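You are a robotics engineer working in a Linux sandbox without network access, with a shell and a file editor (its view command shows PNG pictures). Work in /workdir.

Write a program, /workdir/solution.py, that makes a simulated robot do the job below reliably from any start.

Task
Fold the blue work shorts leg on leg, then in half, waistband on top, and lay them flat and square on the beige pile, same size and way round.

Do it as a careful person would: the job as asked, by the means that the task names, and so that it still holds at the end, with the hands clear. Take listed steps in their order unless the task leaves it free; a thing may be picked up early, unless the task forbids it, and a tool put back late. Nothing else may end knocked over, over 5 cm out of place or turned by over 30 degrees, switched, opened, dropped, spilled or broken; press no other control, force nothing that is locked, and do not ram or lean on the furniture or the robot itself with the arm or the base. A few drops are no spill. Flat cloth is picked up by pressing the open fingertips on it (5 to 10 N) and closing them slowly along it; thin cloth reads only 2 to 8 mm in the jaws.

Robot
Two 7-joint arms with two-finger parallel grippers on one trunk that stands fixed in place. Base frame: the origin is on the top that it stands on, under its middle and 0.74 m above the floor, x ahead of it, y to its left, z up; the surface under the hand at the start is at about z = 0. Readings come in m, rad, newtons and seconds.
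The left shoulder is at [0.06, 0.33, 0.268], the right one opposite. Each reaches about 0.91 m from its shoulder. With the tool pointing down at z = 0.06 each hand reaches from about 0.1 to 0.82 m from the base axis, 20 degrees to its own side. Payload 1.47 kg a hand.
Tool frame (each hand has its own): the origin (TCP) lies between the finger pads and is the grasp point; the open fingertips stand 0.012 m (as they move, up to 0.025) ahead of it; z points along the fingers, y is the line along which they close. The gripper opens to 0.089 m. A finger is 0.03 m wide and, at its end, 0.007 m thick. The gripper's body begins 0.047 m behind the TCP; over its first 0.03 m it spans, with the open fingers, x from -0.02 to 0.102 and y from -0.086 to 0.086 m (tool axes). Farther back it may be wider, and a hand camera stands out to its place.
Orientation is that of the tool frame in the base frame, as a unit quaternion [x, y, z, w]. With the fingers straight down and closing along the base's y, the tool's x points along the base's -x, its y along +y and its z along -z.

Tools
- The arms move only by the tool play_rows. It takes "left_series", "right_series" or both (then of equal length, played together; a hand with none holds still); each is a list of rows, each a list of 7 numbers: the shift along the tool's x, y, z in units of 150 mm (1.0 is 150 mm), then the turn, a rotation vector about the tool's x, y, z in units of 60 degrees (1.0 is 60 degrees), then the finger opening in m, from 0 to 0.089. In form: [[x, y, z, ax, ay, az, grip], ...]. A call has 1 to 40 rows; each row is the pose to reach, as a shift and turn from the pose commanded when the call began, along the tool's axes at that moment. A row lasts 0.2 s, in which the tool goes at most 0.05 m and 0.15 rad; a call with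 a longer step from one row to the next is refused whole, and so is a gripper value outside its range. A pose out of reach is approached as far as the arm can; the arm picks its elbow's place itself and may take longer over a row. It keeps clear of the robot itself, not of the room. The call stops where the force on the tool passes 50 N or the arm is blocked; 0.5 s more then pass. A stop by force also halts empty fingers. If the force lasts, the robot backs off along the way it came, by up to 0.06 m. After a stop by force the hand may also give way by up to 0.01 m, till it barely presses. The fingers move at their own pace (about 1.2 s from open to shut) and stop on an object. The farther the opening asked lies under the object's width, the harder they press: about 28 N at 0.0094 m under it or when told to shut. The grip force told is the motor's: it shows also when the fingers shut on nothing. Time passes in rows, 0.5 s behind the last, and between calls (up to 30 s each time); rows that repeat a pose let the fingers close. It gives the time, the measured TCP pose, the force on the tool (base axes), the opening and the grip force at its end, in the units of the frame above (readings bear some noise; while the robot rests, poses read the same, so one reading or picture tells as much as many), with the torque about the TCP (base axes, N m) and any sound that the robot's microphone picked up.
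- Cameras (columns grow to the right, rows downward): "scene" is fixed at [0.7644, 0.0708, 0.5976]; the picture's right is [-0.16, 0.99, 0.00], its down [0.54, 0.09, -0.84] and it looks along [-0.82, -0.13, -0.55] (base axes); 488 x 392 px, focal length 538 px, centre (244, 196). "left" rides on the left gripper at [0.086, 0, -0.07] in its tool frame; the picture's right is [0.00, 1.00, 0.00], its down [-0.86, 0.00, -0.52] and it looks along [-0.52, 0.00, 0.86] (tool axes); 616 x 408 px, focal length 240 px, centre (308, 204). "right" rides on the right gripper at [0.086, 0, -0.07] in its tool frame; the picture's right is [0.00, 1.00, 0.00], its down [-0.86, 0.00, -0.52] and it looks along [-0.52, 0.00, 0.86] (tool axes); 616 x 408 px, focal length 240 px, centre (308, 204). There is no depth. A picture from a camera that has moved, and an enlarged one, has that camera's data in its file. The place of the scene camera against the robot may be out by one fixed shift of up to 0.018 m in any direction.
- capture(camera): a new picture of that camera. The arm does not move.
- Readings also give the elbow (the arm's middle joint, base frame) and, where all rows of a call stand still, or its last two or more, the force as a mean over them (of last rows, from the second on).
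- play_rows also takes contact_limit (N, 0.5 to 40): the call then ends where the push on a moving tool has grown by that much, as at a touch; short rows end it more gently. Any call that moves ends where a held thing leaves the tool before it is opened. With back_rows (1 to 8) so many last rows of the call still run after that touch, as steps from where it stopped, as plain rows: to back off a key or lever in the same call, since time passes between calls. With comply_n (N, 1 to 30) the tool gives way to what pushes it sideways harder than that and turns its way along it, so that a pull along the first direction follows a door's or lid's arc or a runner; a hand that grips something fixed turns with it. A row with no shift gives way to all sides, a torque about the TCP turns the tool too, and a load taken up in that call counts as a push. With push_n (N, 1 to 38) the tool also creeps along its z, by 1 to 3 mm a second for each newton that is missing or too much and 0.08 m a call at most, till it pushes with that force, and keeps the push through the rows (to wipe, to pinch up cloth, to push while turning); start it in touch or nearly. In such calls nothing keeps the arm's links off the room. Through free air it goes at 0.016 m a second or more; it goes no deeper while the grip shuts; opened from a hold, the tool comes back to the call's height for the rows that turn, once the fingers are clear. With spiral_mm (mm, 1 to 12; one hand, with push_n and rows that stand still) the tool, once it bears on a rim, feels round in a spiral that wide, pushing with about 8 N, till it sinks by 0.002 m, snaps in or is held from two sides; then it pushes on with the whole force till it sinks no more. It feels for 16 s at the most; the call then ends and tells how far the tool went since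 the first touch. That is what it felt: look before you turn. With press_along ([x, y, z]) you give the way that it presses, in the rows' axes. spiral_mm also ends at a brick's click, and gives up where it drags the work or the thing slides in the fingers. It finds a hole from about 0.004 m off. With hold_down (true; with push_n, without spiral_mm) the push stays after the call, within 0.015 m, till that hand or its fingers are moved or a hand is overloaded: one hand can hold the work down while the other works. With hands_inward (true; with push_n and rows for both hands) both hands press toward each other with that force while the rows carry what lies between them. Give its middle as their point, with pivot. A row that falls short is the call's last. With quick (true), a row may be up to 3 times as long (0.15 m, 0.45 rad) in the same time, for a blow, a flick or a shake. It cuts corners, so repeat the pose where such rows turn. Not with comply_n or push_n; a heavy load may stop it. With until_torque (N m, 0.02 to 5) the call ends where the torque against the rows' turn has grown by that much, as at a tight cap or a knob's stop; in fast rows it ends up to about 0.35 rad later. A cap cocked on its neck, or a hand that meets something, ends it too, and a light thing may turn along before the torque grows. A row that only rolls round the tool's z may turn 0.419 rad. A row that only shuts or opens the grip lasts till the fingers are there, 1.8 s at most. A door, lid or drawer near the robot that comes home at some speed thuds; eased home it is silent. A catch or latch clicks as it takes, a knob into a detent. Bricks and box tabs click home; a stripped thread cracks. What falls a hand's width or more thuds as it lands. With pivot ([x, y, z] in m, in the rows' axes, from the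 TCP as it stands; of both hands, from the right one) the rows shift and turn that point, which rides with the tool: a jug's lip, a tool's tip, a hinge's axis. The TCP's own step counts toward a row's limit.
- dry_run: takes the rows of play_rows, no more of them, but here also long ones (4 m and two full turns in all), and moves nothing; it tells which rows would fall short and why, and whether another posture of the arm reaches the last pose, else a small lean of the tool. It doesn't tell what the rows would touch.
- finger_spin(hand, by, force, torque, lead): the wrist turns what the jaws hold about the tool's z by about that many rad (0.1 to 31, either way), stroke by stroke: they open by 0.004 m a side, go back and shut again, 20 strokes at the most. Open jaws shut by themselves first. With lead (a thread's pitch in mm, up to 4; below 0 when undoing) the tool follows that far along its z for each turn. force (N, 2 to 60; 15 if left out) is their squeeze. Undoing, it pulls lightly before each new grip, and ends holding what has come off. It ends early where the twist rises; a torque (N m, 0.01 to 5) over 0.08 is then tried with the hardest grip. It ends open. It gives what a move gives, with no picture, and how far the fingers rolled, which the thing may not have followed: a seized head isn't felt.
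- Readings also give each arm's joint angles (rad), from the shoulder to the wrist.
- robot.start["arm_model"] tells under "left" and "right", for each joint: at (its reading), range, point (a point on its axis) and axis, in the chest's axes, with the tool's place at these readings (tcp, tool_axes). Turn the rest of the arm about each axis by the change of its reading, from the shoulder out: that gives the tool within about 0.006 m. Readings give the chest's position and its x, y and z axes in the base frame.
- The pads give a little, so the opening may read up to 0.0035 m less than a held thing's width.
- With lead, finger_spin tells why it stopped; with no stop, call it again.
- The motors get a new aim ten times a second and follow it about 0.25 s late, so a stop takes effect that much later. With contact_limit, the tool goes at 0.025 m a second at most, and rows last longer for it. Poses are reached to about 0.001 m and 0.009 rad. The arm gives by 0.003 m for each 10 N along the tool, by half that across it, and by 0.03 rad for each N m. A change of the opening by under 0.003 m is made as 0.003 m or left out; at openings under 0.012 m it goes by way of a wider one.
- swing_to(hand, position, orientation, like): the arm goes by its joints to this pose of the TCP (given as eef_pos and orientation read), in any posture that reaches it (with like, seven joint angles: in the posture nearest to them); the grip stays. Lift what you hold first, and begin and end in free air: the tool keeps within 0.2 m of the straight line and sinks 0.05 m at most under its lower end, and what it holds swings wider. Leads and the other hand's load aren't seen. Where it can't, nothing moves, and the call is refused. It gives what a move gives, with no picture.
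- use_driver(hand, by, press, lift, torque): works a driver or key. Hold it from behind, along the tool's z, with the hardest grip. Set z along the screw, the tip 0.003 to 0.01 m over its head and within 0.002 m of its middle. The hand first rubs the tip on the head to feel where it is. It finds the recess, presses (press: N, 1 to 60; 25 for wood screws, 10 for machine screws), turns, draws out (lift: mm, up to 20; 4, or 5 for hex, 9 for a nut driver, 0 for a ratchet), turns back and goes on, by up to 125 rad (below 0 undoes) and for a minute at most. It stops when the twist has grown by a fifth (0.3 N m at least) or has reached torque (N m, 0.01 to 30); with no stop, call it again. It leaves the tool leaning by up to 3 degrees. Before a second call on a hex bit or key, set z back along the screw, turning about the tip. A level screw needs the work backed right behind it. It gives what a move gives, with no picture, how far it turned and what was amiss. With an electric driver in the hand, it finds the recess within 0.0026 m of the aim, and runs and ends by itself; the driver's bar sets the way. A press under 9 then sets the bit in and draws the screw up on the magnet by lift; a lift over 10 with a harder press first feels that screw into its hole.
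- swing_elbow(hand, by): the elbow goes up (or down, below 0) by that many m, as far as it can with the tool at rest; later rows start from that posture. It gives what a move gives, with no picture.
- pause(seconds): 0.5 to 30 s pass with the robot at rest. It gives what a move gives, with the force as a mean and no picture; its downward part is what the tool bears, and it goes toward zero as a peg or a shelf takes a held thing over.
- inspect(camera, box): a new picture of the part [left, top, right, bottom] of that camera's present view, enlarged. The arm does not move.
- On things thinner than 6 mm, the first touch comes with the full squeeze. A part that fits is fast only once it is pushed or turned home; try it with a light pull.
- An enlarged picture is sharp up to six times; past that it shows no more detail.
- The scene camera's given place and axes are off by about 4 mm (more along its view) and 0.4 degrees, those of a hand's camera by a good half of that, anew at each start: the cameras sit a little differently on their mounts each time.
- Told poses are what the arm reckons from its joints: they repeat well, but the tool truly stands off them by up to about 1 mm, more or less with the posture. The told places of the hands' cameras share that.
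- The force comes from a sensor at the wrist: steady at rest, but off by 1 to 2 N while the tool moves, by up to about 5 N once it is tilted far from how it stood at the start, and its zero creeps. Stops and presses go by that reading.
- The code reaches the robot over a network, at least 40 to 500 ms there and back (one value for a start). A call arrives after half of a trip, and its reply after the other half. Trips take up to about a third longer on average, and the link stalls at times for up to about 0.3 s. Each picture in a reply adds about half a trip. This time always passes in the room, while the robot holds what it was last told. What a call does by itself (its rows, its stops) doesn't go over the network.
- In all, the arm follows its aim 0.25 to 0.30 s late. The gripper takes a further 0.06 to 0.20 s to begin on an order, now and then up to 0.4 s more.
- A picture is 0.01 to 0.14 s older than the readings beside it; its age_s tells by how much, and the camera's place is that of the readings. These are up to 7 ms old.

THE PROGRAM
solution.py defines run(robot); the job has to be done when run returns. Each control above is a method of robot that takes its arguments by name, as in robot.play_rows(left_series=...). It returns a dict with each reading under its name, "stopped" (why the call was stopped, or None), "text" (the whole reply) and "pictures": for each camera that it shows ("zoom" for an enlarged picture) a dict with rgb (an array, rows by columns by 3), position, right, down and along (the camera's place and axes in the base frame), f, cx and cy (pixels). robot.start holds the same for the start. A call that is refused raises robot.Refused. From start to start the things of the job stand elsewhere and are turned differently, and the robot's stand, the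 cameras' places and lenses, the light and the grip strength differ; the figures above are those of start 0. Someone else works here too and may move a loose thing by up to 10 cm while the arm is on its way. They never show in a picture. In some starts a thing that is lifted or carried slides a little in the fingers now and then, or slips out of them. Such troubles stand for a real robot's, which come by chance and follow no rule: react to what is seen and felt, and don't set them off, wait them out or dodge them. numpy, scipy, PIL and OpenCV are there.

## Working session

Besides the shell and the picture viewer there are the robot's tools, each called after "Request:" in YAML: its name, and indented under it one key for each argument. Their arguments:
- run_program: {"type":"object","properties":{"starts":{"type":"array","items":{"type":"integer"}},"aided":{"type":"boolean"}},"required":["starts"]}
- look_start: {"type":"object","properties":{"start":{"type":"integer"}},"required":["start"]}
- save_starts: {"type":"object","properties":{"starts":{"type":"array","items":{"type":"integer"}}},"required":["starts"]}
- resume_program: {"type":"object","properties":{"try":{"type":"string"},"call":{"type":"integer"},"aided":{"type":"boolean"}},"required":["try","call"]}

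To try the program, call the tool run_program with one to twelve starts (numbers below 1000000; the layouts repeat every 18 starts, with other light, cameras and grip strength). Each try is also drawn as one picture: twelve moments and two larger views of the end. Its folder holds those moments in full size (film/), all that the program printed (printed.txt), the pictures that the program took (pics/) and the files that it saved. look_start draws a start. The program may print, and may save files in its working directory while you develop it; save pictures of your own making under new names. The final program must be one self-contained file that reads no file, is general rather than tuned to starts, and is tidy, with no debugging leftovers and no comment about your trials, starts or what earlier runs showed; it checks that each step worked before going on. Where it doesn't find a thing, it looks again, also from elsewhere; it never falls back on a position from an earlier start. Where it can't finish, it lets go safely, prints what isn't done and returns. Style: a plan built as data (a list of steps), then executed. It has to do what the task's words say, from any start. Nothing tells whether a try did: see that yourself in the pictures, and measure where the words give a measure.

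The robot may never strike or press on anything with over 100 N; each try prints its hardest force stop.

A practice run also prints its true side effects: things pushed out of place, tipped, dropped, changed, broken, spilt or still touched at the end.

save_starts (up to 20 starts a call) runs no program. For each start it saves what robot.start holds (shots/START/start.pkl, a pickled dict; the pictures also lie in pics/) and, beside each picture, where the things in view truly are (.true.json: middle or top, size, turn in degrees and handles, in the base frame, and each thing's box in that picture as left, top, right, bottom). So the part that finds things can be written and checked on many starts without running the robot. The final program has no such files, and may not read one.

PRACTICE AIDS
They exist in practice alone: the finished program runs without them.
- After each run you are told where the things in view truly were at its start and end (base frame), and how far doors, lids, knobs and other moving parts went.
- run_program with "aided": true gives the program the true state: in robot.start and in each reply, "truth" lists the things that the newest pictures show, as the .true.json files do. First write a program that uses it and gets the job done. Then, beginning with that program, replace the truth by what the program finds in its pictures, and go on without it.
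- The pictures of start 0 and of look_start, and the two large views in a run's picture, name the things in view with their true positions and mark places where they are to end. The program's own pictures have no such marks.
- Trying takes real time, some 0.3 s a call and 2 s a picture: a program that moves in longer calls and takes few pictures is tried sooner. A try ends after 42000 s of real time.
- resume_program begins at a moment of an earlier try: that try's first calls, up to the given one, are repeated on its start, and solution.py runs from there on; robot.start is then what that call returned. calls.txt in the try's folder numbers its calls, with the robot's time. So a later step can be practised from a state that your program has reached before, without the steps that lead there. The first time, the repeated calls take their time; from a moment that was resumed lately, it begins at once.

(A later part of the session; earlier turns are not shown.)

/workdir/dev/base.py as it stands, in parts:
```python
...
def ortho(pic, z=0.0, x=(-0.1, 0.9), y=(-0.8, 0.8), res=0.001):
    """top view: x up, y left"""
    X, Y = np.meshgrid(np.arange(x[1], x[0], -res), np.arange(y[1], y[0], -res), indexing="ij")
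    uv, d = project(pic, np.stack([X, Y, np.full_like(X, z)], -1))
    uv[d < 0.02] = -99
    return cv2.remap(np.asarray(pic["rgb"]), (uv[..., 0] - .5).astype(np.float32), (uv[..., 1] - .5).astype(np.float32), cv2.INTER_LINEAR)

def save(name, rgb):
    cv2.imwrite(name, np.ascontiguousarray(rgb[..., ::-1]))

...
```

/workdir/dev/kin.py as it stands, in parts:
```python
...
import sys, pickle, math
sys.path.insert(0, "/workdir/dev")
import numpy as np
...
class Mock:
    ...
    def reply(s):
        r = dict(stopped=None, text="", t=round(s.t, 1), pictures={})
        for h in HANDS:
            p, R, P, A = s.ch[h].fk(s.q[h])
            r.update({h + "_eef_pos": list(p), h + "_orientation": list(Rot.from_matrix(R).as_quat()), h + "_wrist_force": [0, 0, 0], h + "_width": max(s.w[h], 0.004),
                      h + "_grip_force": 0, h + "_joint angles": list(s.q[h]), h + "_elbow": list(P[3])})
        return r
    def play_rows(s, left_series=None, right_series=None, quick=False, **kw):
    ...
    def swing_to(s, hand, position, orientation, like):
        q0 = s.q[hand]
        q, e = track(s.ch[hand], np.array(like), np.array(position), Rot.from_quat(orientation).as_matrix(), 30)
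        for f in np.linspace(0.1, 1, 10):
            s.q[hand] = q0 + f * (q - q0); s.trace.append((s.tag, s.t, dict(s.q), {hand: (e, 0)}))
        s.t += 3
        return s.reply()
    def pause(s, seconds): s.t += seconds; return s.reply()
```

```bash
cd /workdir; cat > dev/core.py <<'E'
import math

import cv2
import numpy as np
from scipy import ndimage as ndi
from scipy.spatial.transform import Rotation as Rot

HANDS = ("left", "right")
OTHER = {"left": "right", "right": "left"}
SIDE = {"left": 1.0, "right": -1.0}
OPEN = 0.089
DOWN = np.diag([-1.0, 1.0, -1.0])


class Trouble(Exception):
    """A step did not work out."""


def unit(v):
    v = np.asarray(v, float)
    return v / max(np.linalg.norm(v), 1e-9)


def wrap(angle):
    return (angle + math.pi) % (2 * math.pi) - math.pi


def heading(v):
    return math.atan2(v[1], v[0])


def toward(angle):
    return np.array([math.cos(angle), math.sin(angle)])


def left_of(v):
    return np.array([-v[1], v[0]])


def matrix(pose):
    """Tool axes of a pose [x, y, z, lean_x, lean_y, yaw].

    The fingers point down, leant by |lean| toward (lean_x, lean_y); yaw is the heading of the camera's side."""
    swing = Rot.from_rotvec([pose[4], -pose[3], 0.0])
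    return (swing * Rot.from_rotvec([0.0, 0.0, pose[5] + math.pi])).as_matrix() @ DOWN


def as_pose(position, axes, near_yaw):
    z = axes[:, 2]
    lean = unit(z[:2]) * math.acos(np.clip(-z[2], -1, 1))
    x = Rot.from_rotvec([-lean[1], lean[0], 0.0]).apply(axes[:, 0])
    return np.r_[position, lean, near_yaw + wrap(heading(x) - near_yaw)]


class Arm:
    """One arm's kinematics, from the model that the robot gives at the start."""

    def __init__(self, start, hand):
        model, chest = start["arm_model"][hand], np.array(start["chest position"])
        self.at, self.range = np.array(model["at"]), np.array(model["range"])
        self.points = np.array(model["point"]) + chest
        self.axes = np.array([unit(a) for a in model["axis"]])
        self.tcp = np.array(model["tcp"]) + chest
        self.tool = Rot.from_matrix(np.array(model["tool_axes"]).T).as_matrix()
        self.shoulder = self.points[0]

    def forward(self, q):
        turns = Rot.from_rotvec(self.axes * (q - self.at)[:, None]).as_matrix()
        R, t, points, axes = np.eye(3), np.zeros(3), [], []
        for turn, point, axis in zip(turns, self.points, self.axes):
            points.append(R @ point + t)
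            axes.append(R @ axis)
            t = R @ (point - turn @ point) + t
            R = R @ turn
        return R @ self.tcp + t, R @ self.tool, np.array(points), np.array(axes)

    def swivel(self, q):
        """Angle of the elbow round the line from shoulder to wrist: 0 on top, positive to the arm's left."""
        points = self.forward(q)[2]
        line = unit(points[4] - points[0])
        left = unit(np.r_[left_of(line), 0.0])
        elbow = points[3] - points[0]
        return math.atan2(elbow @ left, elbow @ np.cross(line, left))

    def solve(self, q, pose, swivel=None, rounds=40):
        """Joint angles for a pose, going from q by the least joint motion; also what is left of the error."""
        axes_wanted = matrix(pose)
        for _ in range(rounds):
            tcp, tool, points, axes = self.forward(q)
            error = np.r_[pose[:3] - tcp, 0.3 * Rot.from_matrix(axes_wanted @ tool.T).as_rotvec()]
            J = np.r_[np.cross(axes, tcp - points).T, 0.3 * axes.T]
            if swivel is not None:
                now = self.swivel(q)
                J = np.r_[J, [[0.1 * (self.swivel(q + 1e-3 * e) - now) / 1e-3 for e in np.eye(7)]]]
                error = np.r_[error, 0.1 * (swivel - now)]
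            if np.linalg.norm(error) < 5e-4:
                break
            step = J.T @ np.linalg.solve(J @ J.T + 1e-4 * np.eye(len(J)), error)
            q = np.clip(q + step * min(1.0, 0.3 / abs(step).max()), *self.range.T)
        return q, np.linalg.norm(error)

    def bearing(self, point):
        return heading(np.asarray(point)[:2] - self.shoulder[:2])

    def pose(self, point, yaw=None):
        """Fingers down at a point, leant toward or away from the shoulder only as far as reach needs."""
        bearing = self.bearing(point)
        out, up = np.linalg.norm(np.asarray(point)[:2] - self.shoulder[:2]), point[2] - self.shoulder[2]
        leans = np.radians(np.arange(-40, 110, 0.5))
        wrist = np.hypot(out - 0.247 * np.sin(leans) - 0.076 * np.cos(leans),
                         up + 0.247 * np.cos(leans) - 0.076 * np.sin(leans))
        miss = np.maximum(np.maximum(0.175 - wrist, wrist - 0.61), 0)
        lean = leans[np.argmin(1000 * miss + abs(leans))]
        return np.r_[point, lean * toward(bearing), bearing if yaw is None else bearing + wrap(yaw - bearing)]


class Rig:
    """Both arms: paths as lists of poses, grips and pictures."""

    def __init__(self, robot):
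        self.robot, self.reading = robot, robot.start
        self.arm = {h: Arm(robot.start, h) for h in HANDS}
        self.grip = {h: OPEN for h in HANDS}
        self.yaw = {h: self.arm[h].bearing(self.read(h, "eef_pos")) for h in HANDS}

    def read(self, hand, key):
        return np.array(self.reading[f"{hand}_{key}"], float)

    def where(self, hand):
        axes = Rot.from_quat(self.read(hand, "orientation")).as_matrix()
        return as_pose(self.read(hand, "eef_pos"), axes, self.yaw[hand])

    def picture(self, camera):
        return self.robot.capture(camera=camera)["pictures"][camera]

    def play(self, poses, grips=None, **options):
        """Plays one pose a row for each hand named."""
        count = len(next(iter(poses.values())))
        size = math.ceil(count / math.ceil(count / 40))
        for first in range(0, count, size):
            series = {}
            for hand, path in poses.items():
                base = self.where(hand)
                axes = matrix(base)
                widths = grips[hand] if grips else [self.grip[hand]] * count
                series[hand + "_series"] = [
                    np.r_[axes.T @ (p[:3] - base[:3]) / 0.15,
                          Rot.from_matrix(axes.T @ matrix(p)).as_rotvec() / math.radians(60), w].tolist()
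                    for p, w in zip(path[first:first + size], widths[first:first + size])]
                self.yaw[hand], self.grip[hand] = path[first:first + size][-1][5], series[hand + "_series"][-1][6]
            self.reading = self.robot.play_rows(**series, **options)
            if self.reading["stopped"]:
                raise Trouble(self.reading["stopped"])

    def move(self, ways, speed=0.2, ease=False, **options):
        """Goes through the given poses (as many for each hand) at up to speed m/s."""
        knots = {h: np.array([self.where(h), *way]) for h, way in ways.items()}
        steps = [np.diff(k, axis=0) for k in knots.values()]
        length = np.max([np.maximum(np.linalg.norm(s[:, :3], axis=1), np.linalg.norm(s[:, 3:], axis=1) / 3.1)
                         for s in steps], axis=0)
        rows = np.maximum(length / (0.2 * speed), 1e-3)
        marks = np.r_[0, np.cumsum(rows if ease else np.ceil(rows))]
        if ease:
            count = math.ceil(marks[-1]) + 2
            pace = np.minimum(np.minimum(np.arange(1, count + 1), np.arange(count, 0, -1)), 3.0)
            ticks = np.cumsum(pace) / pace.sum() * marks[-1]
        else:
            ticks = np.arange(1, marks[-1] + 1)
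        if speed > 0.22:
            options["quick"] = True
        self.play({h: np.array([np.interp(ticks, marks, column) for column in k.T]).T for h, k in knots.items()}, **options)

    def set_grips(self, widths):
        self.play({h: [self.where(h)] for h in widths}, {h: [w] for h, w in widths.items()})

    def swing(self, hand, pose, swivel):
        """Goes to a pose by the joints, into the upright posture with the elbow at the given swivel."""
        arm = self.arm[hand]
        seed = np.array([-SIDE[hand] * arm.bearing(pose), -0.2, 0.0, 2.1, 0.0, 1.2, 0.0])
        q = arm.solve(seed, arm.pose(pose[:3]), 0.0)[0]
        for share in (0.33, 0.67, 1.0):
            q = arm.solve(q, share * pose + (1 - share) * arm.pose(pose[:3]), share * swivel)[0]
        self.reading = self.robot.swing_to(hand=hand, position=pose[:3].tolist(), like=q.tolist(),
                                           orientation=Rot.from_matrix(matrix(pose)).as_quat().tolist())
        self.yaw[hand] = pose[5]
E
cat > /tmp/t2.py <<'E'
import sys; sys.path.insert(0,'/workdir/dev')
from core import *
from kin import Mock
np.set_printoptions(precision=2,suppress=True,linewidth=200)
L,R="left","right"
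def report(m):
    tags=[]
    for t in m.trace:
        if not tags or tags[-1][0]!=t[0]: tags.append((t[0],[]))
        tags[-1][1].append(t)
    arm={h:Arm(m.start,h) for h in HANDS}
    for tag,tr in tags:
        s=f"{tag:10s} t{tr[-1][1]:5.1f}"
        for h in HANDS:
            if not any(h in t[3] for t in tr): s+=" "*78; continue
            ym=-9; pole=9
            for t in tr:
                tcp,_,P,A=arm[h].forward(t[2][h])
                pts=np.concatenate([np.linspace(a,b,8) for a,b in ((P[0],P[2]),(P[2],P[3]),(P[3],P[4]),(P[4],P[6]),(P[6],tcp))])
                hi=pts[(pts[:,2]>0.535)]
                if len(hi): ym=max(ym,(hi[:,1]*SIDE[h]).max())
                pole=min(pole,np.linalg.norm(pts[:,:2]-[-0.02,0],axis=1).min())
            e=max(t[3][h][0] for t in tr if h in t[3]); v=max(t[3][h][1] for t in tr if h in t[3])
            q=tr[-1][2][h]
            s+=f" | {h[0]} y{ym:5.2f} pole{pole:4.2f} e{e:5.3f} v{v:4.2f} sw{arm[h].swivel(q):5.2f} "+" ".join(f"{x:4.1f}" for x in q)
        print(s)
def side(h,p,tilt=1.35):
    d=np.array([0,-SIDE[h]])
    return np.r_[p,tilt*d,SIDE[h]*math.pi/2]
if __name__=="__main__":
    m=Mock(7); a=Rig(m); P={h:a.arm[h].pose for h in HANDS}
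    sw=float(sys.argv[1])
    m.tag='init'; a.swing(R,P[R]([0.4,-0.3,0.35]),0); a.swing(L,P[L]([0.42,0.1,0.3]),sw)
    m.tag='survey'; a.move({R:[np.r_[0.4,-0.25,0.5,0.27,0,0]]},0.45)
    m.tag='pinch'; a.move({R:[P[R]([0.3,-0.25,0.13]),P[R]([0.3,-0.25,0.03])]},0.45)
    m.tag='hang'; a.move({R:[P[R]([0.3,-0.25,0.13]),P[R]([0.36,-0.15,0.55]),P[R]([0.36,-0.15,0.85])]},0.35)
    m.tag='look1'; a.move({L:[side(L,[0.54,0.1,0.45],1.2)]},0.45)
    m.tag='look2'; a.move({L:[side(L,[0.32,0.1,0.45],1.2)]},0.45)
    m.tag='grasp'; a.move({L:[side(L,[0.36,-0.03,0.35]),side(L,[0.36,-0.15,0.35])]},0.2)
    m.tag='swap'; a.move({L:[side(L,[0.36,-0.02,0.6]),P[L]([0.36,-0.12,0.85],0)],R:[P[R]([0.36,-0.3,0.65]),side(R,[0.4,-0.38,0.58],0.6)]},0.3)
    m.tag='look1'; a.move({R:[side(R,[0.54,-0.4,0.3],1.2)]},0.45)
    m.tag='look2'; a.move({R:[side(R,[0.32,-0.4,0.3],1.2)]},0.45)
    m.tag='grasp'; a.move({R:[side(R,[0.36,-0.27,0.18]),side(R,[0.36,-0.15,0.18])]},0.2)
    m.tag='spread'; a.move({L:[P[L]([0.5,0.0,0.65],0.3),P[L]([0.6,0.08,0.45],0.7)],R:[side(R,[0.5,-0.4,0.35],0.8),P[R]([0.6,-0.56,0.45],-0.8)]},0.3)
    m.tag='lay'; a.move({L:[P[L]([0.3,0.08,0.12],0.7),P[L]([0.17,0.08,0.07],0.7)],R:[P[R]([0.3,-0.56,0.12],-0.8),P[R]([0.17,-0.56,0.05],-0.8)]},0.2)
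    m.tag='survey'; a.move({L:[P[L]([0.2,0.08,0.17],0.7),P[L]([0.4,0.12,0.25])],R:[P[R]([0.2,-0.56,0.17],-0.8),np.r_[0.4,-0.25,0.5,0.27,0,0]]},0.45)
    m.tag='pinchW'; a.move({L:[P[L]([0.45,-0.12,0.13],-0.8),P[L]([0.45,-0.12,0.03],-0.8)],R:[P[R]([0.45,-0.38,0.13],0.8),P[R]([0.45,-0.38,0.03],0.8)]},0.3)
    m.tag='liftW'; a.move({L:[P[L]([0.45,-0.08,0.4],-0.4),P[L]([0.65,-0.05,0.58],0)],R:[P[R]([0.45,-0.38,0.4],0.4),P[R]([0.65,-0.4,0.58],0)]},0.3)
    m.tag='layW'; a.move({L:[P[L]([0.4,-0.05,0.2],0.7),P[L]([0.24,-0.05,0.04],0.7)],R:[P[R]([0.4,-0.4,0.2],-0.7),P[R]([0.24,-0.4,0.04],-0.7)]},0.2)
    m.tag='survey'; a.move({L:[P[L]([0.24,-0.05,0.17],0.7),P[L]([0.4,0.12,0.25])],R:[P[R]([0.24,-0.4,0.17],-0.7),np.r_[0.4,-0.25,0.5,0.27,0,0]]},0.45)
    m.tag='fold'; a.move({R:[P[R]([0.24,-0.4,0.13],-0.8),P[R]([0.24,-0.4,0.03],-0.8),P[R]([0.24,-0.22,0.17],0),P[R]([0.24,-0.05,0.04],0.8),P[R]([0.24,-0.05,0.14],0.8)]},0.2)
    m.tag='pinchN'; a.move({L:[P[L]([0.24,-0.05,0.13],0.8),P[L]([0.24,-0.05,0.03],0.8)],R:[P[R]([0.24,-0.21,0.13],-0.8),P[R]([0.24,-0.21,0.03],-0.8)]},0.3)
    m.tag='liftN'; a.move({L:[P[L]([0.35,0,0.4],0.8),P[L]([0.2,0.15,0.6],0.8)],R:[P[R]([0.35,-0.16,0.4],-0.8),P[R]([0.22,-0.02,0.6],-0.8)]},0.3)
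    m.tag='drape'; a.move({L:[P[L]([0.45,0.25,0.3],0.8),P[L]([0.2,0.18,0.06],0.8)],R:[P[R]([0.49,0.08,0.3],-0.8),P[R]([0.24,0.01,0.06],-0.8)]},0.2)
    report(m)
E
python3 /tmp/t2.py 0; python3 /tmp/t2.py -0.5
```

```text
init       t  3.0 | l y 0.36 pole0.31 e0.000 v0.00 sw 0.00  0.6 -0.2  0.0  2.0  0.0  1.3 -0.0 | r y 0.37 pole0.25 e0.000 v0.00 sw 0.00  0.1 -0.5  0.0  2.1  0.0  1.5  0.0
survey     t  6.4                                                                               | r y 0.34 pole0.32 e0.000 v0.19 sw 0.13  0.1 -0.5  0.1  1.8  0.0  1.6  0.2
pinch      t  8.6                                                                               | r y 0.36 pole0.32 e0.000 v0.28 sw 0.03  0.2 -0.3  0.1  3.0  0.1  0.4 -0.1
hang       t 12.4                                                                               | r y 0.36 pole0.31 e0.000 v0.38 sw 0.23  0.3 -0.4  0.1  1.1  0.2  1.3 -0.1
look1      t 15.0 | l y 0.36 pole0.33 e0.000 v0.18 sw-0.00  0.3  0.0 -0.3  1.8  1.2  1.5  1.4                                                                              
look2      t 16.4 | l y 0.38 pole0.34 e0.000 v0.27 sw 0.22  0.3 -0.8 -0.2  2.5  1.1  1.3  1.5                                                                              
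grasp      t 18.8 | l y 0.38 pole0.28 e0.000 v0.12 sw-0.03  0.6 -0.1  0.2  2.3  1.9  0.8  1.0                                                                              
swap       t 22.8 | l y 0.39 pole0.24 e0.000 v0.25 sw-0.10  0.3 -0.1  0.6  1.1  0.1  0.7  0.9 | r y 0.51 pole0.33 e0.000 v0.18 sw 0.01 -0.1  0.0 -0.4  1.1  0.7  2.3  1.4
look1      t 24.4                                                                               | r y 0.56 pole0.34 e0.000 v0.32 sw 0.19 -0.2  0.4 -0.4  1.6  1.1  2.0  0.8
look2      t 25.8                                                                               | r y 0.41 pole0.32 e0.000 v0.26 sw-0.08 -0.3 -0.1 -0.6  2.2  0.7  2.0  0.7
grasp      t 28.2                                                                               | r y 0.39 pole0.32 e0.000 v0.12 sw-0.01  0.1 -0.1 -0.2  2.7  1.3  1.4  0.5
spread     t 31.6 | l y 0.34 pole0.26 e0.000 v0.12 sw 0.14  0.2  0.3  0.4  1.1 -0.1  1.5  1.2 | r y 0.55 pole0.33 e0.000 v0.23 sw 0.16 -0.1  0.3 -0.4  1.1  0.1  1.5  0.3
lay        t 35.6 | l y 0.39 pole0.19 e0.000 v0.23 sw-0.28  0.6 -0.4  0.7  2.9  0.5  0.6  1.5 | r y 0.55 pole0.27 e0.000 v0.24 sw-0.29 -0.5 -0.4 -0.7  3.0 -0.6  0.6  0.1
survey     t 38.0 | l y 0.38 pole0.20 e0.000 v0.25 sw-0.01  0.5 -0.2  0.1  2.2  0.0  1.2 -0.0 | r y 0.39 pole0.25 e0.000 v0.30 sw 0.16  0.0 -0.5  0.1  1.8  0.0  1.6  0.2
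pinchW     t 40.6 | l y 0.35 pole0.30 e0.000 v0.13 sw 0.10  0.7  0.7  0.2  1.7 -0.1  0.8  0.1 | r y 0.35 pole0.32 e0.000 v0.18 sw 0.04  0.1  0.2 -0.2  2.5  0.1  0.5 -1.0
liftW      t 44.0 | l y 0.29 pole0.29 e0.000 v0.20 sw 0.01  0.6  0.3  0.0  1.1 -0.0  0.8  0.6 | r y 0.40 pole0.34 e0.000 v0.18 sw 0.05  0.1  0.1 -0.2  1.1  0.0  1.3 -0.1
layW       t 48.4 | l y 0.32 pole0.22 e0.000 v0.13 sw 0.04  0.9  0.2  0.2  2.4 -0.1  0.5  1.9 | r y 0.40 pole0.32 e0.000 v0.19 sw-0.12 -0.1 -0.4 -0.3  3.0 -0.2  0.7  0.5
survey     t 50.6 | l y 0.38 pole0.21 e0.000 v0.36 sw 0.07  0.8 -0.3 -0.2  2.2 -0.1  1.2  0.1 | r y 0.36 pole0.31 e0.000 v0.41 sw 0.04  0.2 -0.5  0.0  1.8 -0.0  1.6  0.2
fold       t 57.6                                                                               | r y 0.40 pole0.24 e0.000 v0.22 sw 0.08  0.8 -0.3  0.2  2.7  0.1  0.8  0.1
pinchN     t 60.6 | l y 0.38 pole0.21 e0.000 v0.22 sw 0.04  0.9  0.2  0.2  2.4 -0.1  0.5  2.0 | r y 0.41 pole0.24 e0.000 v0.31 sw 0.11  0.3 -0.3  0.4  3.0  0.2  0.6  1.2
liftN      t 63.8 | l y 0.40 pole0.23 e0.000 v0.20 sw-0.10  0.8 -0.4  0.1  1.2  0.0  2.3  1.7 | r y 0.36 pole0.21 e0.000 v0.26 sw 0.31  0.3 -0.2  0.6  1.1  0.2  2.1  1.8
drape      t 68.6 | l y 0.42 pole0.28 e0.000 v0.18 sw 0.03  0.9 -0.5 -0.1  3.0 -0.0  0.8  1.7 | r y 0.35 pole0.22 e0.000 v0.23 sw-0.03  0.4  0.1  0.7  2.6 -0.1  0.5  1.9
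init       t  3.0 | l y 0.33 pole0.23 e0.000 v0.00 sw-0.50 -0.7 -0.4  1.1  2.0  0.4  1.4 -0.3 | r y 0.37 pole0.25 e0.000 v0.00 sw 0.00  0.1 -0.5  0.0  2.1  0.0  1.5  0.0
survey     t  6.4                                                                               | r y 0.34 pole0.32 e0.000 v0.19 sw 0.13  0.1 -0.5  0.1  1.8  0.0  1.6  0.2
pinch      t  8.6                                                                               | r y 0.36 pole0.32 e0.000 v0.28 sw 0.03  0.2 -0.3  0.1  3.0  0.1  0.4 -0.1
hang       t 12.4                                                                               | r y 0.36 pole0.31 e0.000 v0.38 sw 0.23  0.3 -0.4  0.1  1.1  0.2  1.3 -0.1
look1      t 15.0 | l y 0.33 pole0.23 e0.000 v0.21 sw 0.01 -1.0  0.0  1.0  1.8  1.2  1.5  1.4                                                                              
look2      t 16.4 | l y 0.32 pole0.17 e0.000 v0.40 sw-0.65 -0.8 -0.9  0.4  2.4  1.5  2.1  1.3                                                                              
grasp      t 18.8 | l y-9.00 pole0.14 e0.000 v0.12 sw-0.89 -0.8 -0.8  1.2  2.3  2.2  1.5  1.3                                                                              
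swap       t 22.8 | l y 0.22 pole0.13 e0.000 v0.16 sw-1.86 -1.3 -0.8  0.7  1.0  1.9  1.3  0.5 | r y 0.51 pole0.33 e0.000 v0.18 sw 0.01 -0.1  0.0 -0.4  1.1  0.7  2.3  1.4
look1      t 24.4                                                                               | r y 0.56 pole0.34 e0.000 v0.32 sw 0.19 -0.2  0.4 -0.4  1.6  1.1  2.0  0.8
look2      t 25.8                                                                               | r y 0.41 pole0.32 e0.000 v0.26 sw-0.08 -0.3 -0.1 -0.6  2.2  0.7  2.0  0.7
grasp      t 28.2                                                                               | r y 0.39 pole0.32 e0.000 v0.12 sw-0.01  0.1 -0.1 -0.2  2.7  1.3  1.4  0.5
spread     t 31.6 | l y 0.14 pole0.13 e0.000 v0.11 sw-1.63 -2.0 -1.0  1.1  1.0  1.4  2.0  0.6 | r y 0.55 pole0.33 e0.000 v0.23 sw 0.16 -0.1  0.3 -0.4  1.1  0.1  1.5  0.3
lay        t 35.6 | l y 0.10 pole0.04 e0.000 v0.22 sw-1.99 -0.2 -2.0  1.4  2.8  1.5  2.0  0.9 | r y 0.55 pole0.27 e0.000 v0.24 sw-0.29 -0.5 -0.4 -0.7  3.0 -0.6  0.6  0.1
survey     t 38.0 | l y-9.00 pole0.07 e0.000 v0.29 sw-1.36 -1.1 -1.2  1.1  2.1  1.0  1.7 -0.8 | r y 0.39 pole0.25 e0.000 v0.30 sw 0.16  0.0 -0.5  0.1  1.8  0.0  1.6  0.2
pinchW     t 40.6 | l y-9.00 pole0.05 e0.000 v0.13 sw-1.37 -1.4 -1.4  1.7  1.6  1.4  1.4 -0.6 | r y 0.35 pole0.32 e0.000 v0.18 sw 0.04  0.1  0.2 -0.2  2.5  0.1  0.5 -1.0
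liftW      t 44.0 | l y 0.10 pole0.05 e0.000 v0.20 sw-1.40 -1.8 -0.9  1.3  1.0  1.5  1.3  0.1 | r y 0.40 pole0.34 e0.000 v0.18 sw 0.05  0.1  0.1 -0.2  1.1  0.0  1.3 -0.1
layW       t 48.4 | l y 0.09 pole0.05 e0.000 v0.13 sw-1.51 -0.6 -1.5  1.5  2.3  1.5  1.5  0.9 | r y 0.40 pole0.32 e0.000 v0.19 sw-0.12 -0.1 -0.4 -0.3  3.0 -0.2  0.7  0.5
survey     t 50.6 | l y-9.00 pole0.06 e0.000 v0.35 sw-1.03 -1.0 -0.9  1.1  2.2  0.8  1.5 -0.7 | r y 0.36 pole0.31 e0.000 v0.41 sw 0.04  0.2 -0.5  0.0  1.8 -0.0  1.6  0.2
fold       t 57.6                                                                               | r y 0.40 pole0.24 e0.000 v0.22 sw 0.08  0.8 -0.3  0.2  2.7  0.1  0.8  0.1
pinchN     t 60.6 | l y-9.00 pole0.06 e0.000 v0.21 sw-1.50 -0.6 -1.5  1.6  2.3  1.5  1.5  1.0 | r y 0.41 pole0.24 e0.000 v0.31 sw 0.11  0.3 -0.3  0.4  3.0  0.2  0.6  1.2
liftN      t 63.8 | l y 0.20 pole0.06 e0.000 v0.19 sw-1.63 -0.8 -0.7  0.5  1.1  0.6  2.5  0.9 | r y 0.36 pole0.21 e0.000 v0.26 sw 0.31  0.3 -0.2  0.6  1.1  0.2  2.1  1.8
drape      t 68.6 | l y 0.23 pole0.14 e0.000 v0.19 sw-1.15 -0.3 -1.2  1.3  2.9  1.1  1.4  0.8 | r y 0.35 pole0.22 e0.000 v0.23 sw-0.03  0.4  0.1  0.7  2.6 -0.1  0.5  1.9
```

```bash
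cd /workdir; python3 - <<'E'
import sys,json,pickle,glob
sys.path.insert(0,'dev')
from base import *
ims=[]
for s in (0,1,2,7,8,9):
    P=pickle.load(open(f'runs/008_start{s}/pics.pkl','rb'))
    res=0.004
    row=[]
    a=ortho(P[0],0,(-0.3,0.9),(-0.85,0.75),res).astype(np.float32)
    f=np.log(cv2.GaussianBlur(a,(0,0),1.2)+4)
    rg=f[...,0]-f[...,1]; bg=f[...,2]-f[...,1]
    i,j=int((0.9-0.5)/res),int((0.75-0.0)/res)
    if s==0: i,j=int((0.9-0.55)/res),int((0.75-0.1)/res)
    if s==1: i,j=int((0.9-0.4)/res),int((0.75+0.33)/res)
    if s==2: i,j=int((0.9-0.4)/res),int((0.75-0.05)/res)
    c=lambda m,k: cv2.applyColorMap(np.clip(128+(m-np.median(m[i-3:i+3,j-3:j+3]))*k,0,255).astype(np.uint8),cv2.COLORMAP_JET)[...,::-1]
    ims.append(np.hstack([c(rg,1000),c(bg,500),c(f[...,1],200)]))
save('/tmp/m.png',np.vstack(ims))
E
```

```text
(no output)
```

View /tmp/m.png

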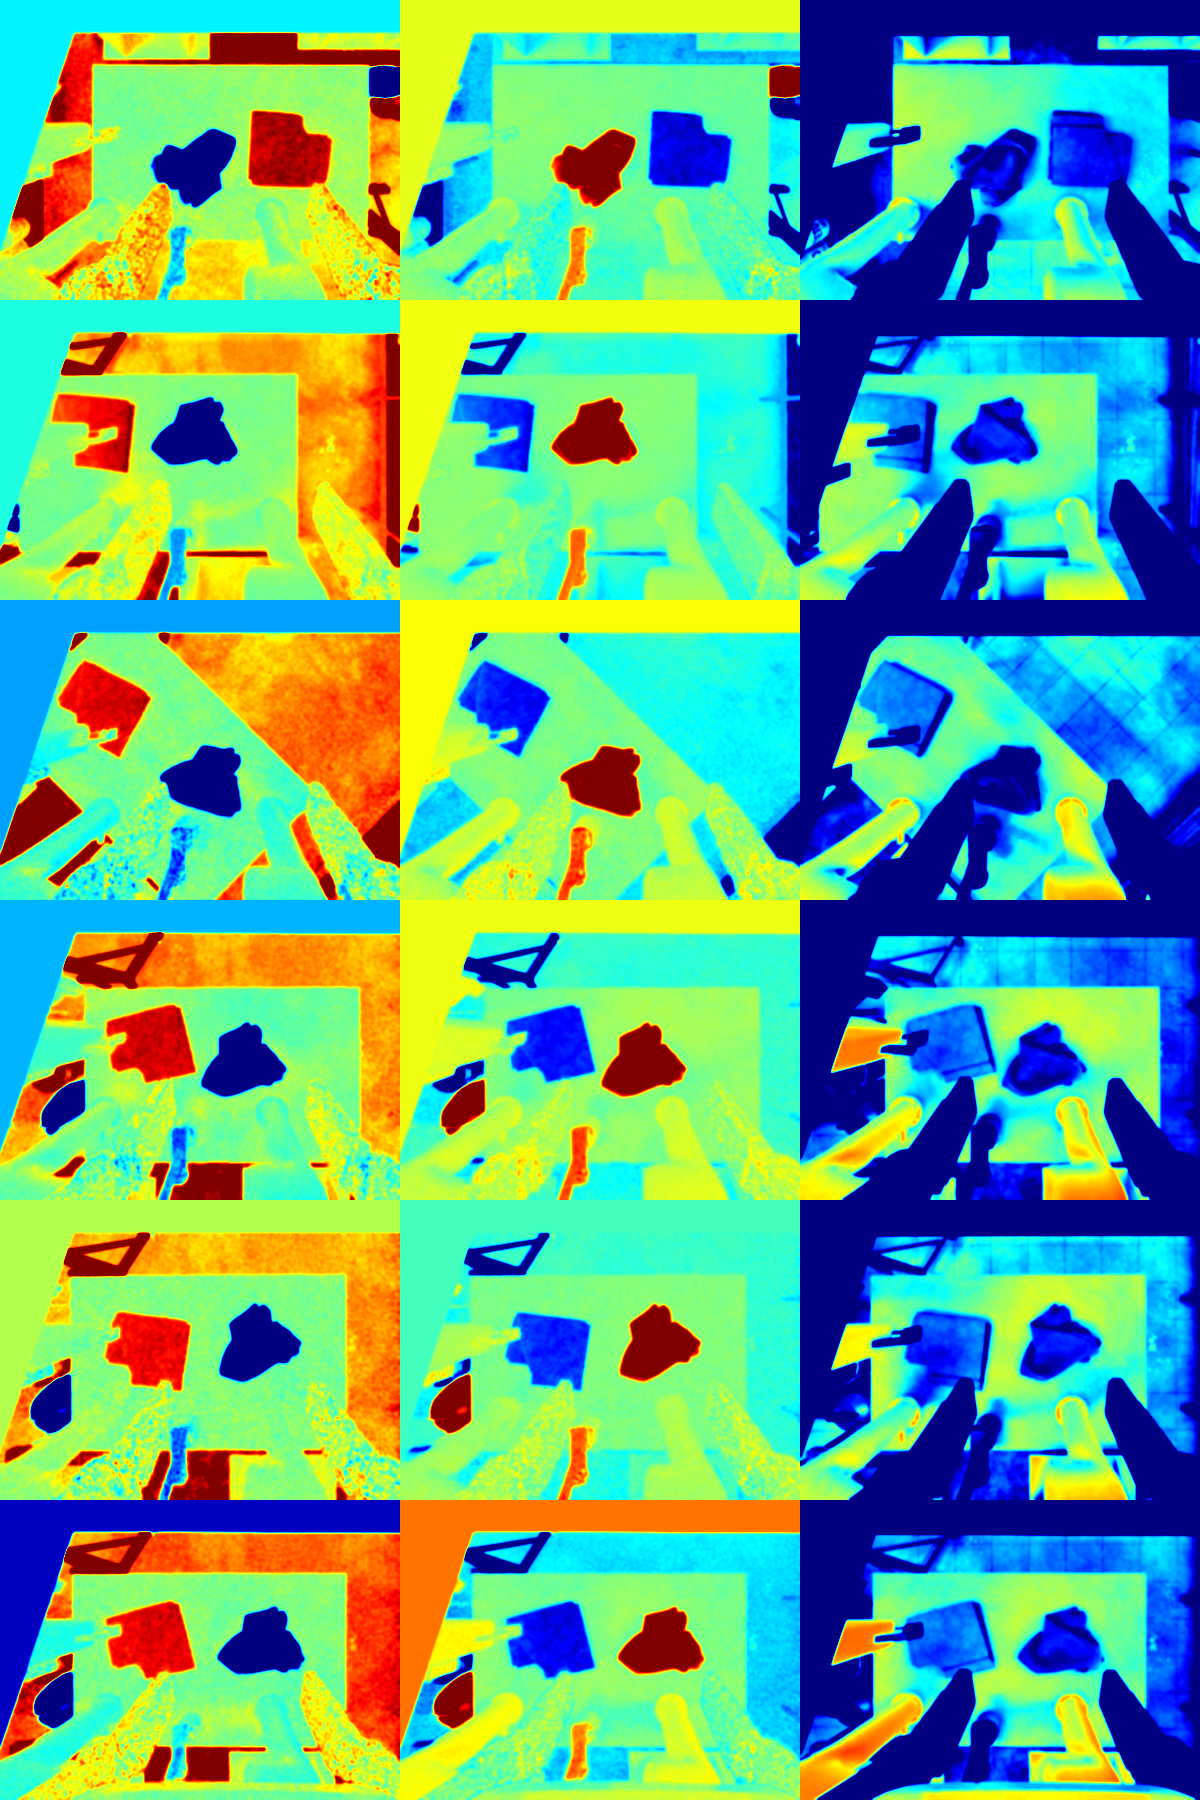

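```bash
cd /workdir; python3 - <<'E'
s=open('dev/core.py').read()
s=s.replace('''    def bearing(self, point):''','''    def links(self, q):
        """Points along the arm from the shoulder to the TCP."""
        tcp, _, p, _ = self.forward(q)
        chain = np.array([p[0], p[2], p[3], p[4], p[6], tcp])
        return np.concatenate([np.linspace(a, b, 7) for a, b in zip(chain, chain[1:])])

    def bearing(self, point):''')
s=s.replace('''        self.grip = {h: OPEN for h in HANDS}
''','''        self.grip = {h: OPEN for h in HANDS}
        self.fence = {h: (np.array([0.0, SIDE[h]]), abs(self.arm[h].shoulder[1])) for h in HANDS}
''')
s=s.replace('''        count = len(next(iter(poses.values())))
        size = math.ceil(count / math.ceil(count / 40))
        for first in range(0, count, size):
            series = {}
            for hand, path in poses.items():
                base = self.where(hand)
                axes = matrix(base)
                widths = grips[hand] if grips else [self.grip[hand]] * count
                series[hand + "_series"] = [
                    np.r_[axes.T @ (p[:3] - base[:3]) / 0.15,
                          Rot.from_matrix(axes.T @ matrix(p)).as_rotvec() / math.radians(60), w].tolist()
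                    for p, w in zip(path[first:first + size], widths[first:first + size])]
                self.yaw[hand], self.grip[hand] = path[first:first + size][-1][5], series[hand + "_series"][-1][6]
            self.reading = self.robot.play_rows(**series, **options)
            if self.reading["stopped"]:
                raise Trouble(self.reading["stopped"])
''','''        count = len(next(iter(poses.values())))
        still = grips is not None
        grips = grips or {h: [self.grip[h]] * count for h in poses}
        first = 0
        while first < count:
            last = min(first + 40, count)
            if not still:
                for hand in self.fence.keys() & poses.keys():
                    last = first + self.tuck_elbow(hand, poses[hand][first:last])
            series = {}
            for hand, path in poses.items():
                base = self.where(hand)
                axes = matrix(base)
                series[hand + "_series"] = [
                    np.r_[axes.T @ (p[:3] - base[:3]) / 0.15,
                          Rot.from_matrix(axes.T @ matrix(p)).as_rotvec() / math.radians(60), width].tolist()
                    for p, width in zip(path[first:last], grips[hand][first:last])]
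                self.yaw[hand], self.grip[hand] = path[last - 1][5], grips[hand][last - 1]
            self.reading = self.robot.play_rows(**series, **options)
            if self.reading["stopped"]:
                raise Trouble(self.reading["stopped"])
            first = last

    def clear_rows(self, hand, q, path):
        """How many rows of a path the arm can follow from q with its high links inside the fence, off the mast."""
        arm, (normal, limit) = self.arm[hand], self.fence[hand]
        for done, pose in enumerate(path):
            q, error = arm.solve(q, pose, rounds=8)
            links = arm.links(q)
            room = np.hypot(np.maximum(limit - links[:, :2] @ normal, 0), np.maximum(HEADROOM - links[:, 2], 0))
            mast = np.linalg.norm(links[:, :2] - MAST, axis=1)
            if error > 0.005 or room.min() < 0.065 or mast.min() < 0.11 or SIDE[hand] * arm.swivel(q) > -0.12:
                return done
        return len(path)

    def tuck_elbow(self, hand, path):
        """Turns the elbow so that as much as possible of the path is clear; gives that number of rows."""
        arm, q, here = self.arm[hand], self.read(hand, "joint angles"), self.where(hand)
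        best, target = self.clear_rows(hand, q, path), q
        for swivel in sorted(-SIDE[hand] * np.arange(0.25, 1.2, 0.15), key=lambda s: abs(s + 0.55 * SIDE[hand])):
            if best == len(path):
                break
            posture = arm.solve(q, here, swivel)[0]
            rows = self.clear_rows(hand, posture, [here, *path]) - 1
            if rows > best + 1 or rows == len(path):
                best, target = rows, posture
        rise = arm.forward(target)[2][3, 2] - arm.forward(q)[2][3, 2]
        if abs(rise) > 0.004:
            self.reading = self.robot.swing_elbow(hand=hand, by=float(rise))
        return max(best, min(3, len(path)))
''')
s=s.replace('''DOWN = np.diag([-1.0, 1.0, -1.0])
''','''DOWN = np.diag([-1.0, 1.0, -1.0])
MAST = np.array([-0.02, 0.0])
HEADROOM = 0.6
''')
open('dev/core.py','w').write(s)
k=open('dev/kin.py').read()
k=k.replace('''    def pause(''','''    def swing_elbow(s, hand, by):
        from core import Arm, as_pose
        a = Arm(s.start, hand); q = s.q[hand]; tcp, tool, P, A = a.forward(q); pose = as_pose(tcp, tool, 0); z = P[3, 2] + by
        sw = a.swivel(q); d = 0.02 * np.sign(sw) * (1 if by < 0 else -1)
        for i in range(100):
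            sw += d; q = a.solve(q, pose, sw)[0]
            if (a.forward(q)[2][3, 2] - z) * by >= 0 or abs(sw) < 0.02: break
        s.q[hand] = q; s.t += 2; s.swings = getattr(s, "swings", []) + [(s.tag, round(by, 3))]
        return s.reply()
    def pause(''')
open('dev/kin.py','w').write(k)
t=open('/tmp/t2.py').read()
t=t.replace("    sw=float(sys.argv[1])","    sw=float(sys.argv[1]); a.fence={L:(np.array([0,1.]),float(sys.argv[2]))}").replace("    report(m)","    report(m); print(m.swings)")
open('/tmp/t2.py','w').write(t)
E
time python3 /tmp/t2.py -0.5 0.34 | cut -c1-96,170-
```

```text
init       t  3.0 | l y 0.33 pole0.23 e0.000 v0.00 sw-0.50 -0.7 -0.4  1.1  2.0  0.4  1.4 -0.3 | 
survey     t  6.4                                                                               .2
pinch      t  8.6                                                                               .1
hang       t 12.4                                                                               .1
look1      t 15.8 | l y 0.33 pole0.23 e0.000 v0.21 sw 0.01 -1.0  0.0  1.0  1.8  1.2  1.5  1.4     
look2      t 17.2 | l y 0.32 pole0.17 e0.000 v0.40 sw-0.65 -0.8 -0.9  0.4  2.4  1.5  2.1  1.3     
grasp      t 19.6 | l y-9.00 pole0.14 e0.000 v0.12 sw-0.89 -0.8 -0.8  1.2  2.3  2.2  1.5  1.3     
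swap       t 23.6 | l y 0.22 pole0.13 e0.000 v0.16 sw-1.86 -1.3 -0.8  0.7  1.0  1.9  1.3  0.5 | 
look1      t 25.2                                                                               .8
look2      t 26.6                                                                               .7
grasp      t 29.0                                                                               .5
spread     t 32.4 | l y 0.14 pole0.13 e0.000 v0.11 sw-1.63 -2.0 -1.0  1.1  1.0  1.4  2.0  0.6 | 
lay        t 38.4 | l y 0.24 pole0.16 e0.000 v0.24 sw-0.86  0.1 -0.9  1.3  2.8  1.1  1.0  1.1 | 
survey     t 42.8 | l y 0.30 pole0.16 e0.000 v0.25 sw-0.31 -0.3 -0.4  0.8  2.2  0.3  1.2 -0.2 | 
pinchW     t 47.4 | l y 0.25 pole0.14 e0.000 v0.30 sw-0.62 -1.6 -0.9  2.3  1.6  0.8  1.0 -0.4 | 
liftW      t 50.8 | l y 0.17 pole0.14 e0.000 v0.21 sw-0.69 -1.8 -0.5  1.9  1.1  0.8  1.0  0.2 | 
layW       t 57.2 | l y 0.25 pole0.13 e0.000 v0.14 sw-0.45 -0.8 -0.5  2.0  2.4  0.7  0.7  1.3 | 
survey     t 64.2 | l y 0.31 pole0.13 e0.000 v0.32 sw-0.37 -0.4 -0.4  0.9  2.2  0.3  1.2 -0.3 | 
fold       t 71.2                                                                               .1
pinchN     t 77.0 | l y 0.28 pole0.12 e0.000 v0.23 sw-0.55 -0.8 -0.6  2.0  2.4  0.9  0.7  1.3 | 
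liftN      t 80.2 | l y 0.28 pole0.14 e0.000 v0.23 sw-1.01 -0.3 -0.5  0.5  1.2  0.3  2.4  1.2 | 
drape      t 85.0 | l y 0.29 pole0.24 e0.000 v0.18 sw-0.54  0.1 -0.7  0.9  3.0  0.7  0.9  1.1 | 
[('lay', 0.066), ('survey', -0.032), ('pinchW', -0.02), ('layW', 0.007), ('survey', -0.014), ('s
real	0m1.338s
user	0m1.477s
sys	0m0.041s
```

```bash
cd /workdir; cat > /tmp/t3.py <<'E'
import sys; sys.path.insert(0,'/workdir/dev'); sys.path.insert(0,'/tmp')
from t2 import *
m=Mock(7); a=Rig(m); P={h:a.arm[h].pose for h in HANDS}
a.fence={L:(np.array([0,1.]),0.34)}
a.swing(L,P[L]([0.42,0.1,0.3]),-0.5)
arm=a.arm[L]; q=a.read(L,'joint angles'); here=a.where(L)
path=np.linspace(here,side(L,[0.54,0.1,0.45],1.2),10)
for sw in (-0.25,-0.55,-0.85,-1.15):
    qq,e=arm.solve(q,here,sw); print(sw,qq,e,a.clear_rows(L,qq,path))
    for p in path[::3]:
        qq,e=arm.solve(qq,p); print('   ',qq,round(arm.swivel(qq),2),arm.forward(qq)[2][3],arm.forward(qq)[2][4])
E
python3 /tmp/t3.py
```

```text
-0.25 [-0.35 -0.27  0.82  2.02  0.2   1.31 -0.17] 3.196706626537128e-05 0
    [-0.35 -0.27  0.82  2.02  0.2   1.31 -0.17] -0.25 [0.03 0.28 0.56] [0.35 0.13 0.55]
    [-0.46 -0.26  0.7   1.96  0.57  1.33  0.25] -0.22 [0.04 0.28 0.56] [0.38 0.2  0.57]
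    [-0.54 -0.15  0.63  1.88  0.9   1.39  0.77] -0.11 [0.07 0.3  0.56] [0.42 0.27 0.58]
    [-0.58  0.01  0.6   1.8   1.21  1.47  1.35] 0.01 [0.11 0.33 0.56] [0.47 0.32 0.55]
-0.55 [-0.76 -0.48  1.1   2.    0.43  1.39 -0.37] 1.7705245521606008e-06 7
    [-0.76 -0.48  1.1   2.    0.43  1.39 -0.37] -0.55 [0.01 0.22 0.54] [0.35 0.12 0.55]
    [-0.9  -0.42  1.01  1.93  0.76  1.45  0.12] -0.48 [0.04 0.23 0.55] [0.38 0.19 0.58]
    [-1.04 -0.26  1.03  1.86  1.02  1.51  0.71] -0.29 [0.07 0.27 0.56] [0.42 0.27 0.58]
    [-1.12  0.02  1.15  1.8   1.2   1.46  1.36] 0.02 [0.11 0.33 0.56] [0.47 0.32 0.55]
-0.85 [-0.97 -0.71  1.15  1.98  0.64  1.51 -0.54] 9.56436283178302e-06 7
    [-0.97 -0.71  1.15  1.98  0.64  1.51 -0.54] -0.85 [0.   0.16 0.5 ] [0.34 0.1  0.55]
    [-1.14 -0.62  1.09  1.91  0.94  1.62 -0.  ] -0.76 [0.04 0.17 0.52] [0.38 0.19 0.58]
    [-1.33 -0.45  1.17  1.85  1.19  1.69  0.63] -0.56 [0.08 0.21 0.54] [0.43 0.27 0.58]
    [-1.67 -0.19  1.55  1.79  1.37  1.64  1.31] -0.23 [0.12 0.28 0.56] [0.47 0.32 0.56]
-1.15 [-1.12 -0.94  1.12  1.95  0.82  1.68 -0.69] 0.0001945395662252036 7
    [-1.12 -0.94  1.12  1.95  0.82  1.68 -0.69] -1.15 [0.   0.11 0.46] [0.34 0.09 0.55]
    [-1.31 -0.83  1.07  1.89  1.1   1.8  -0.1 ] -1.04 [0.05 0.13 0.49] [0.39 0.18 0.58]
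    [-1.5  -0.65  1.16  1.83  1.35  1.88  0.58] -0.82 [0.1  0.17 0.51] [0.43 0.26 0.59]
    [-1.74 -0.45  1.43  1.79  1.58  1.88  1.29] -0.56 [0.13 0.22 0.53] [0.47 0.32 0.56]
```

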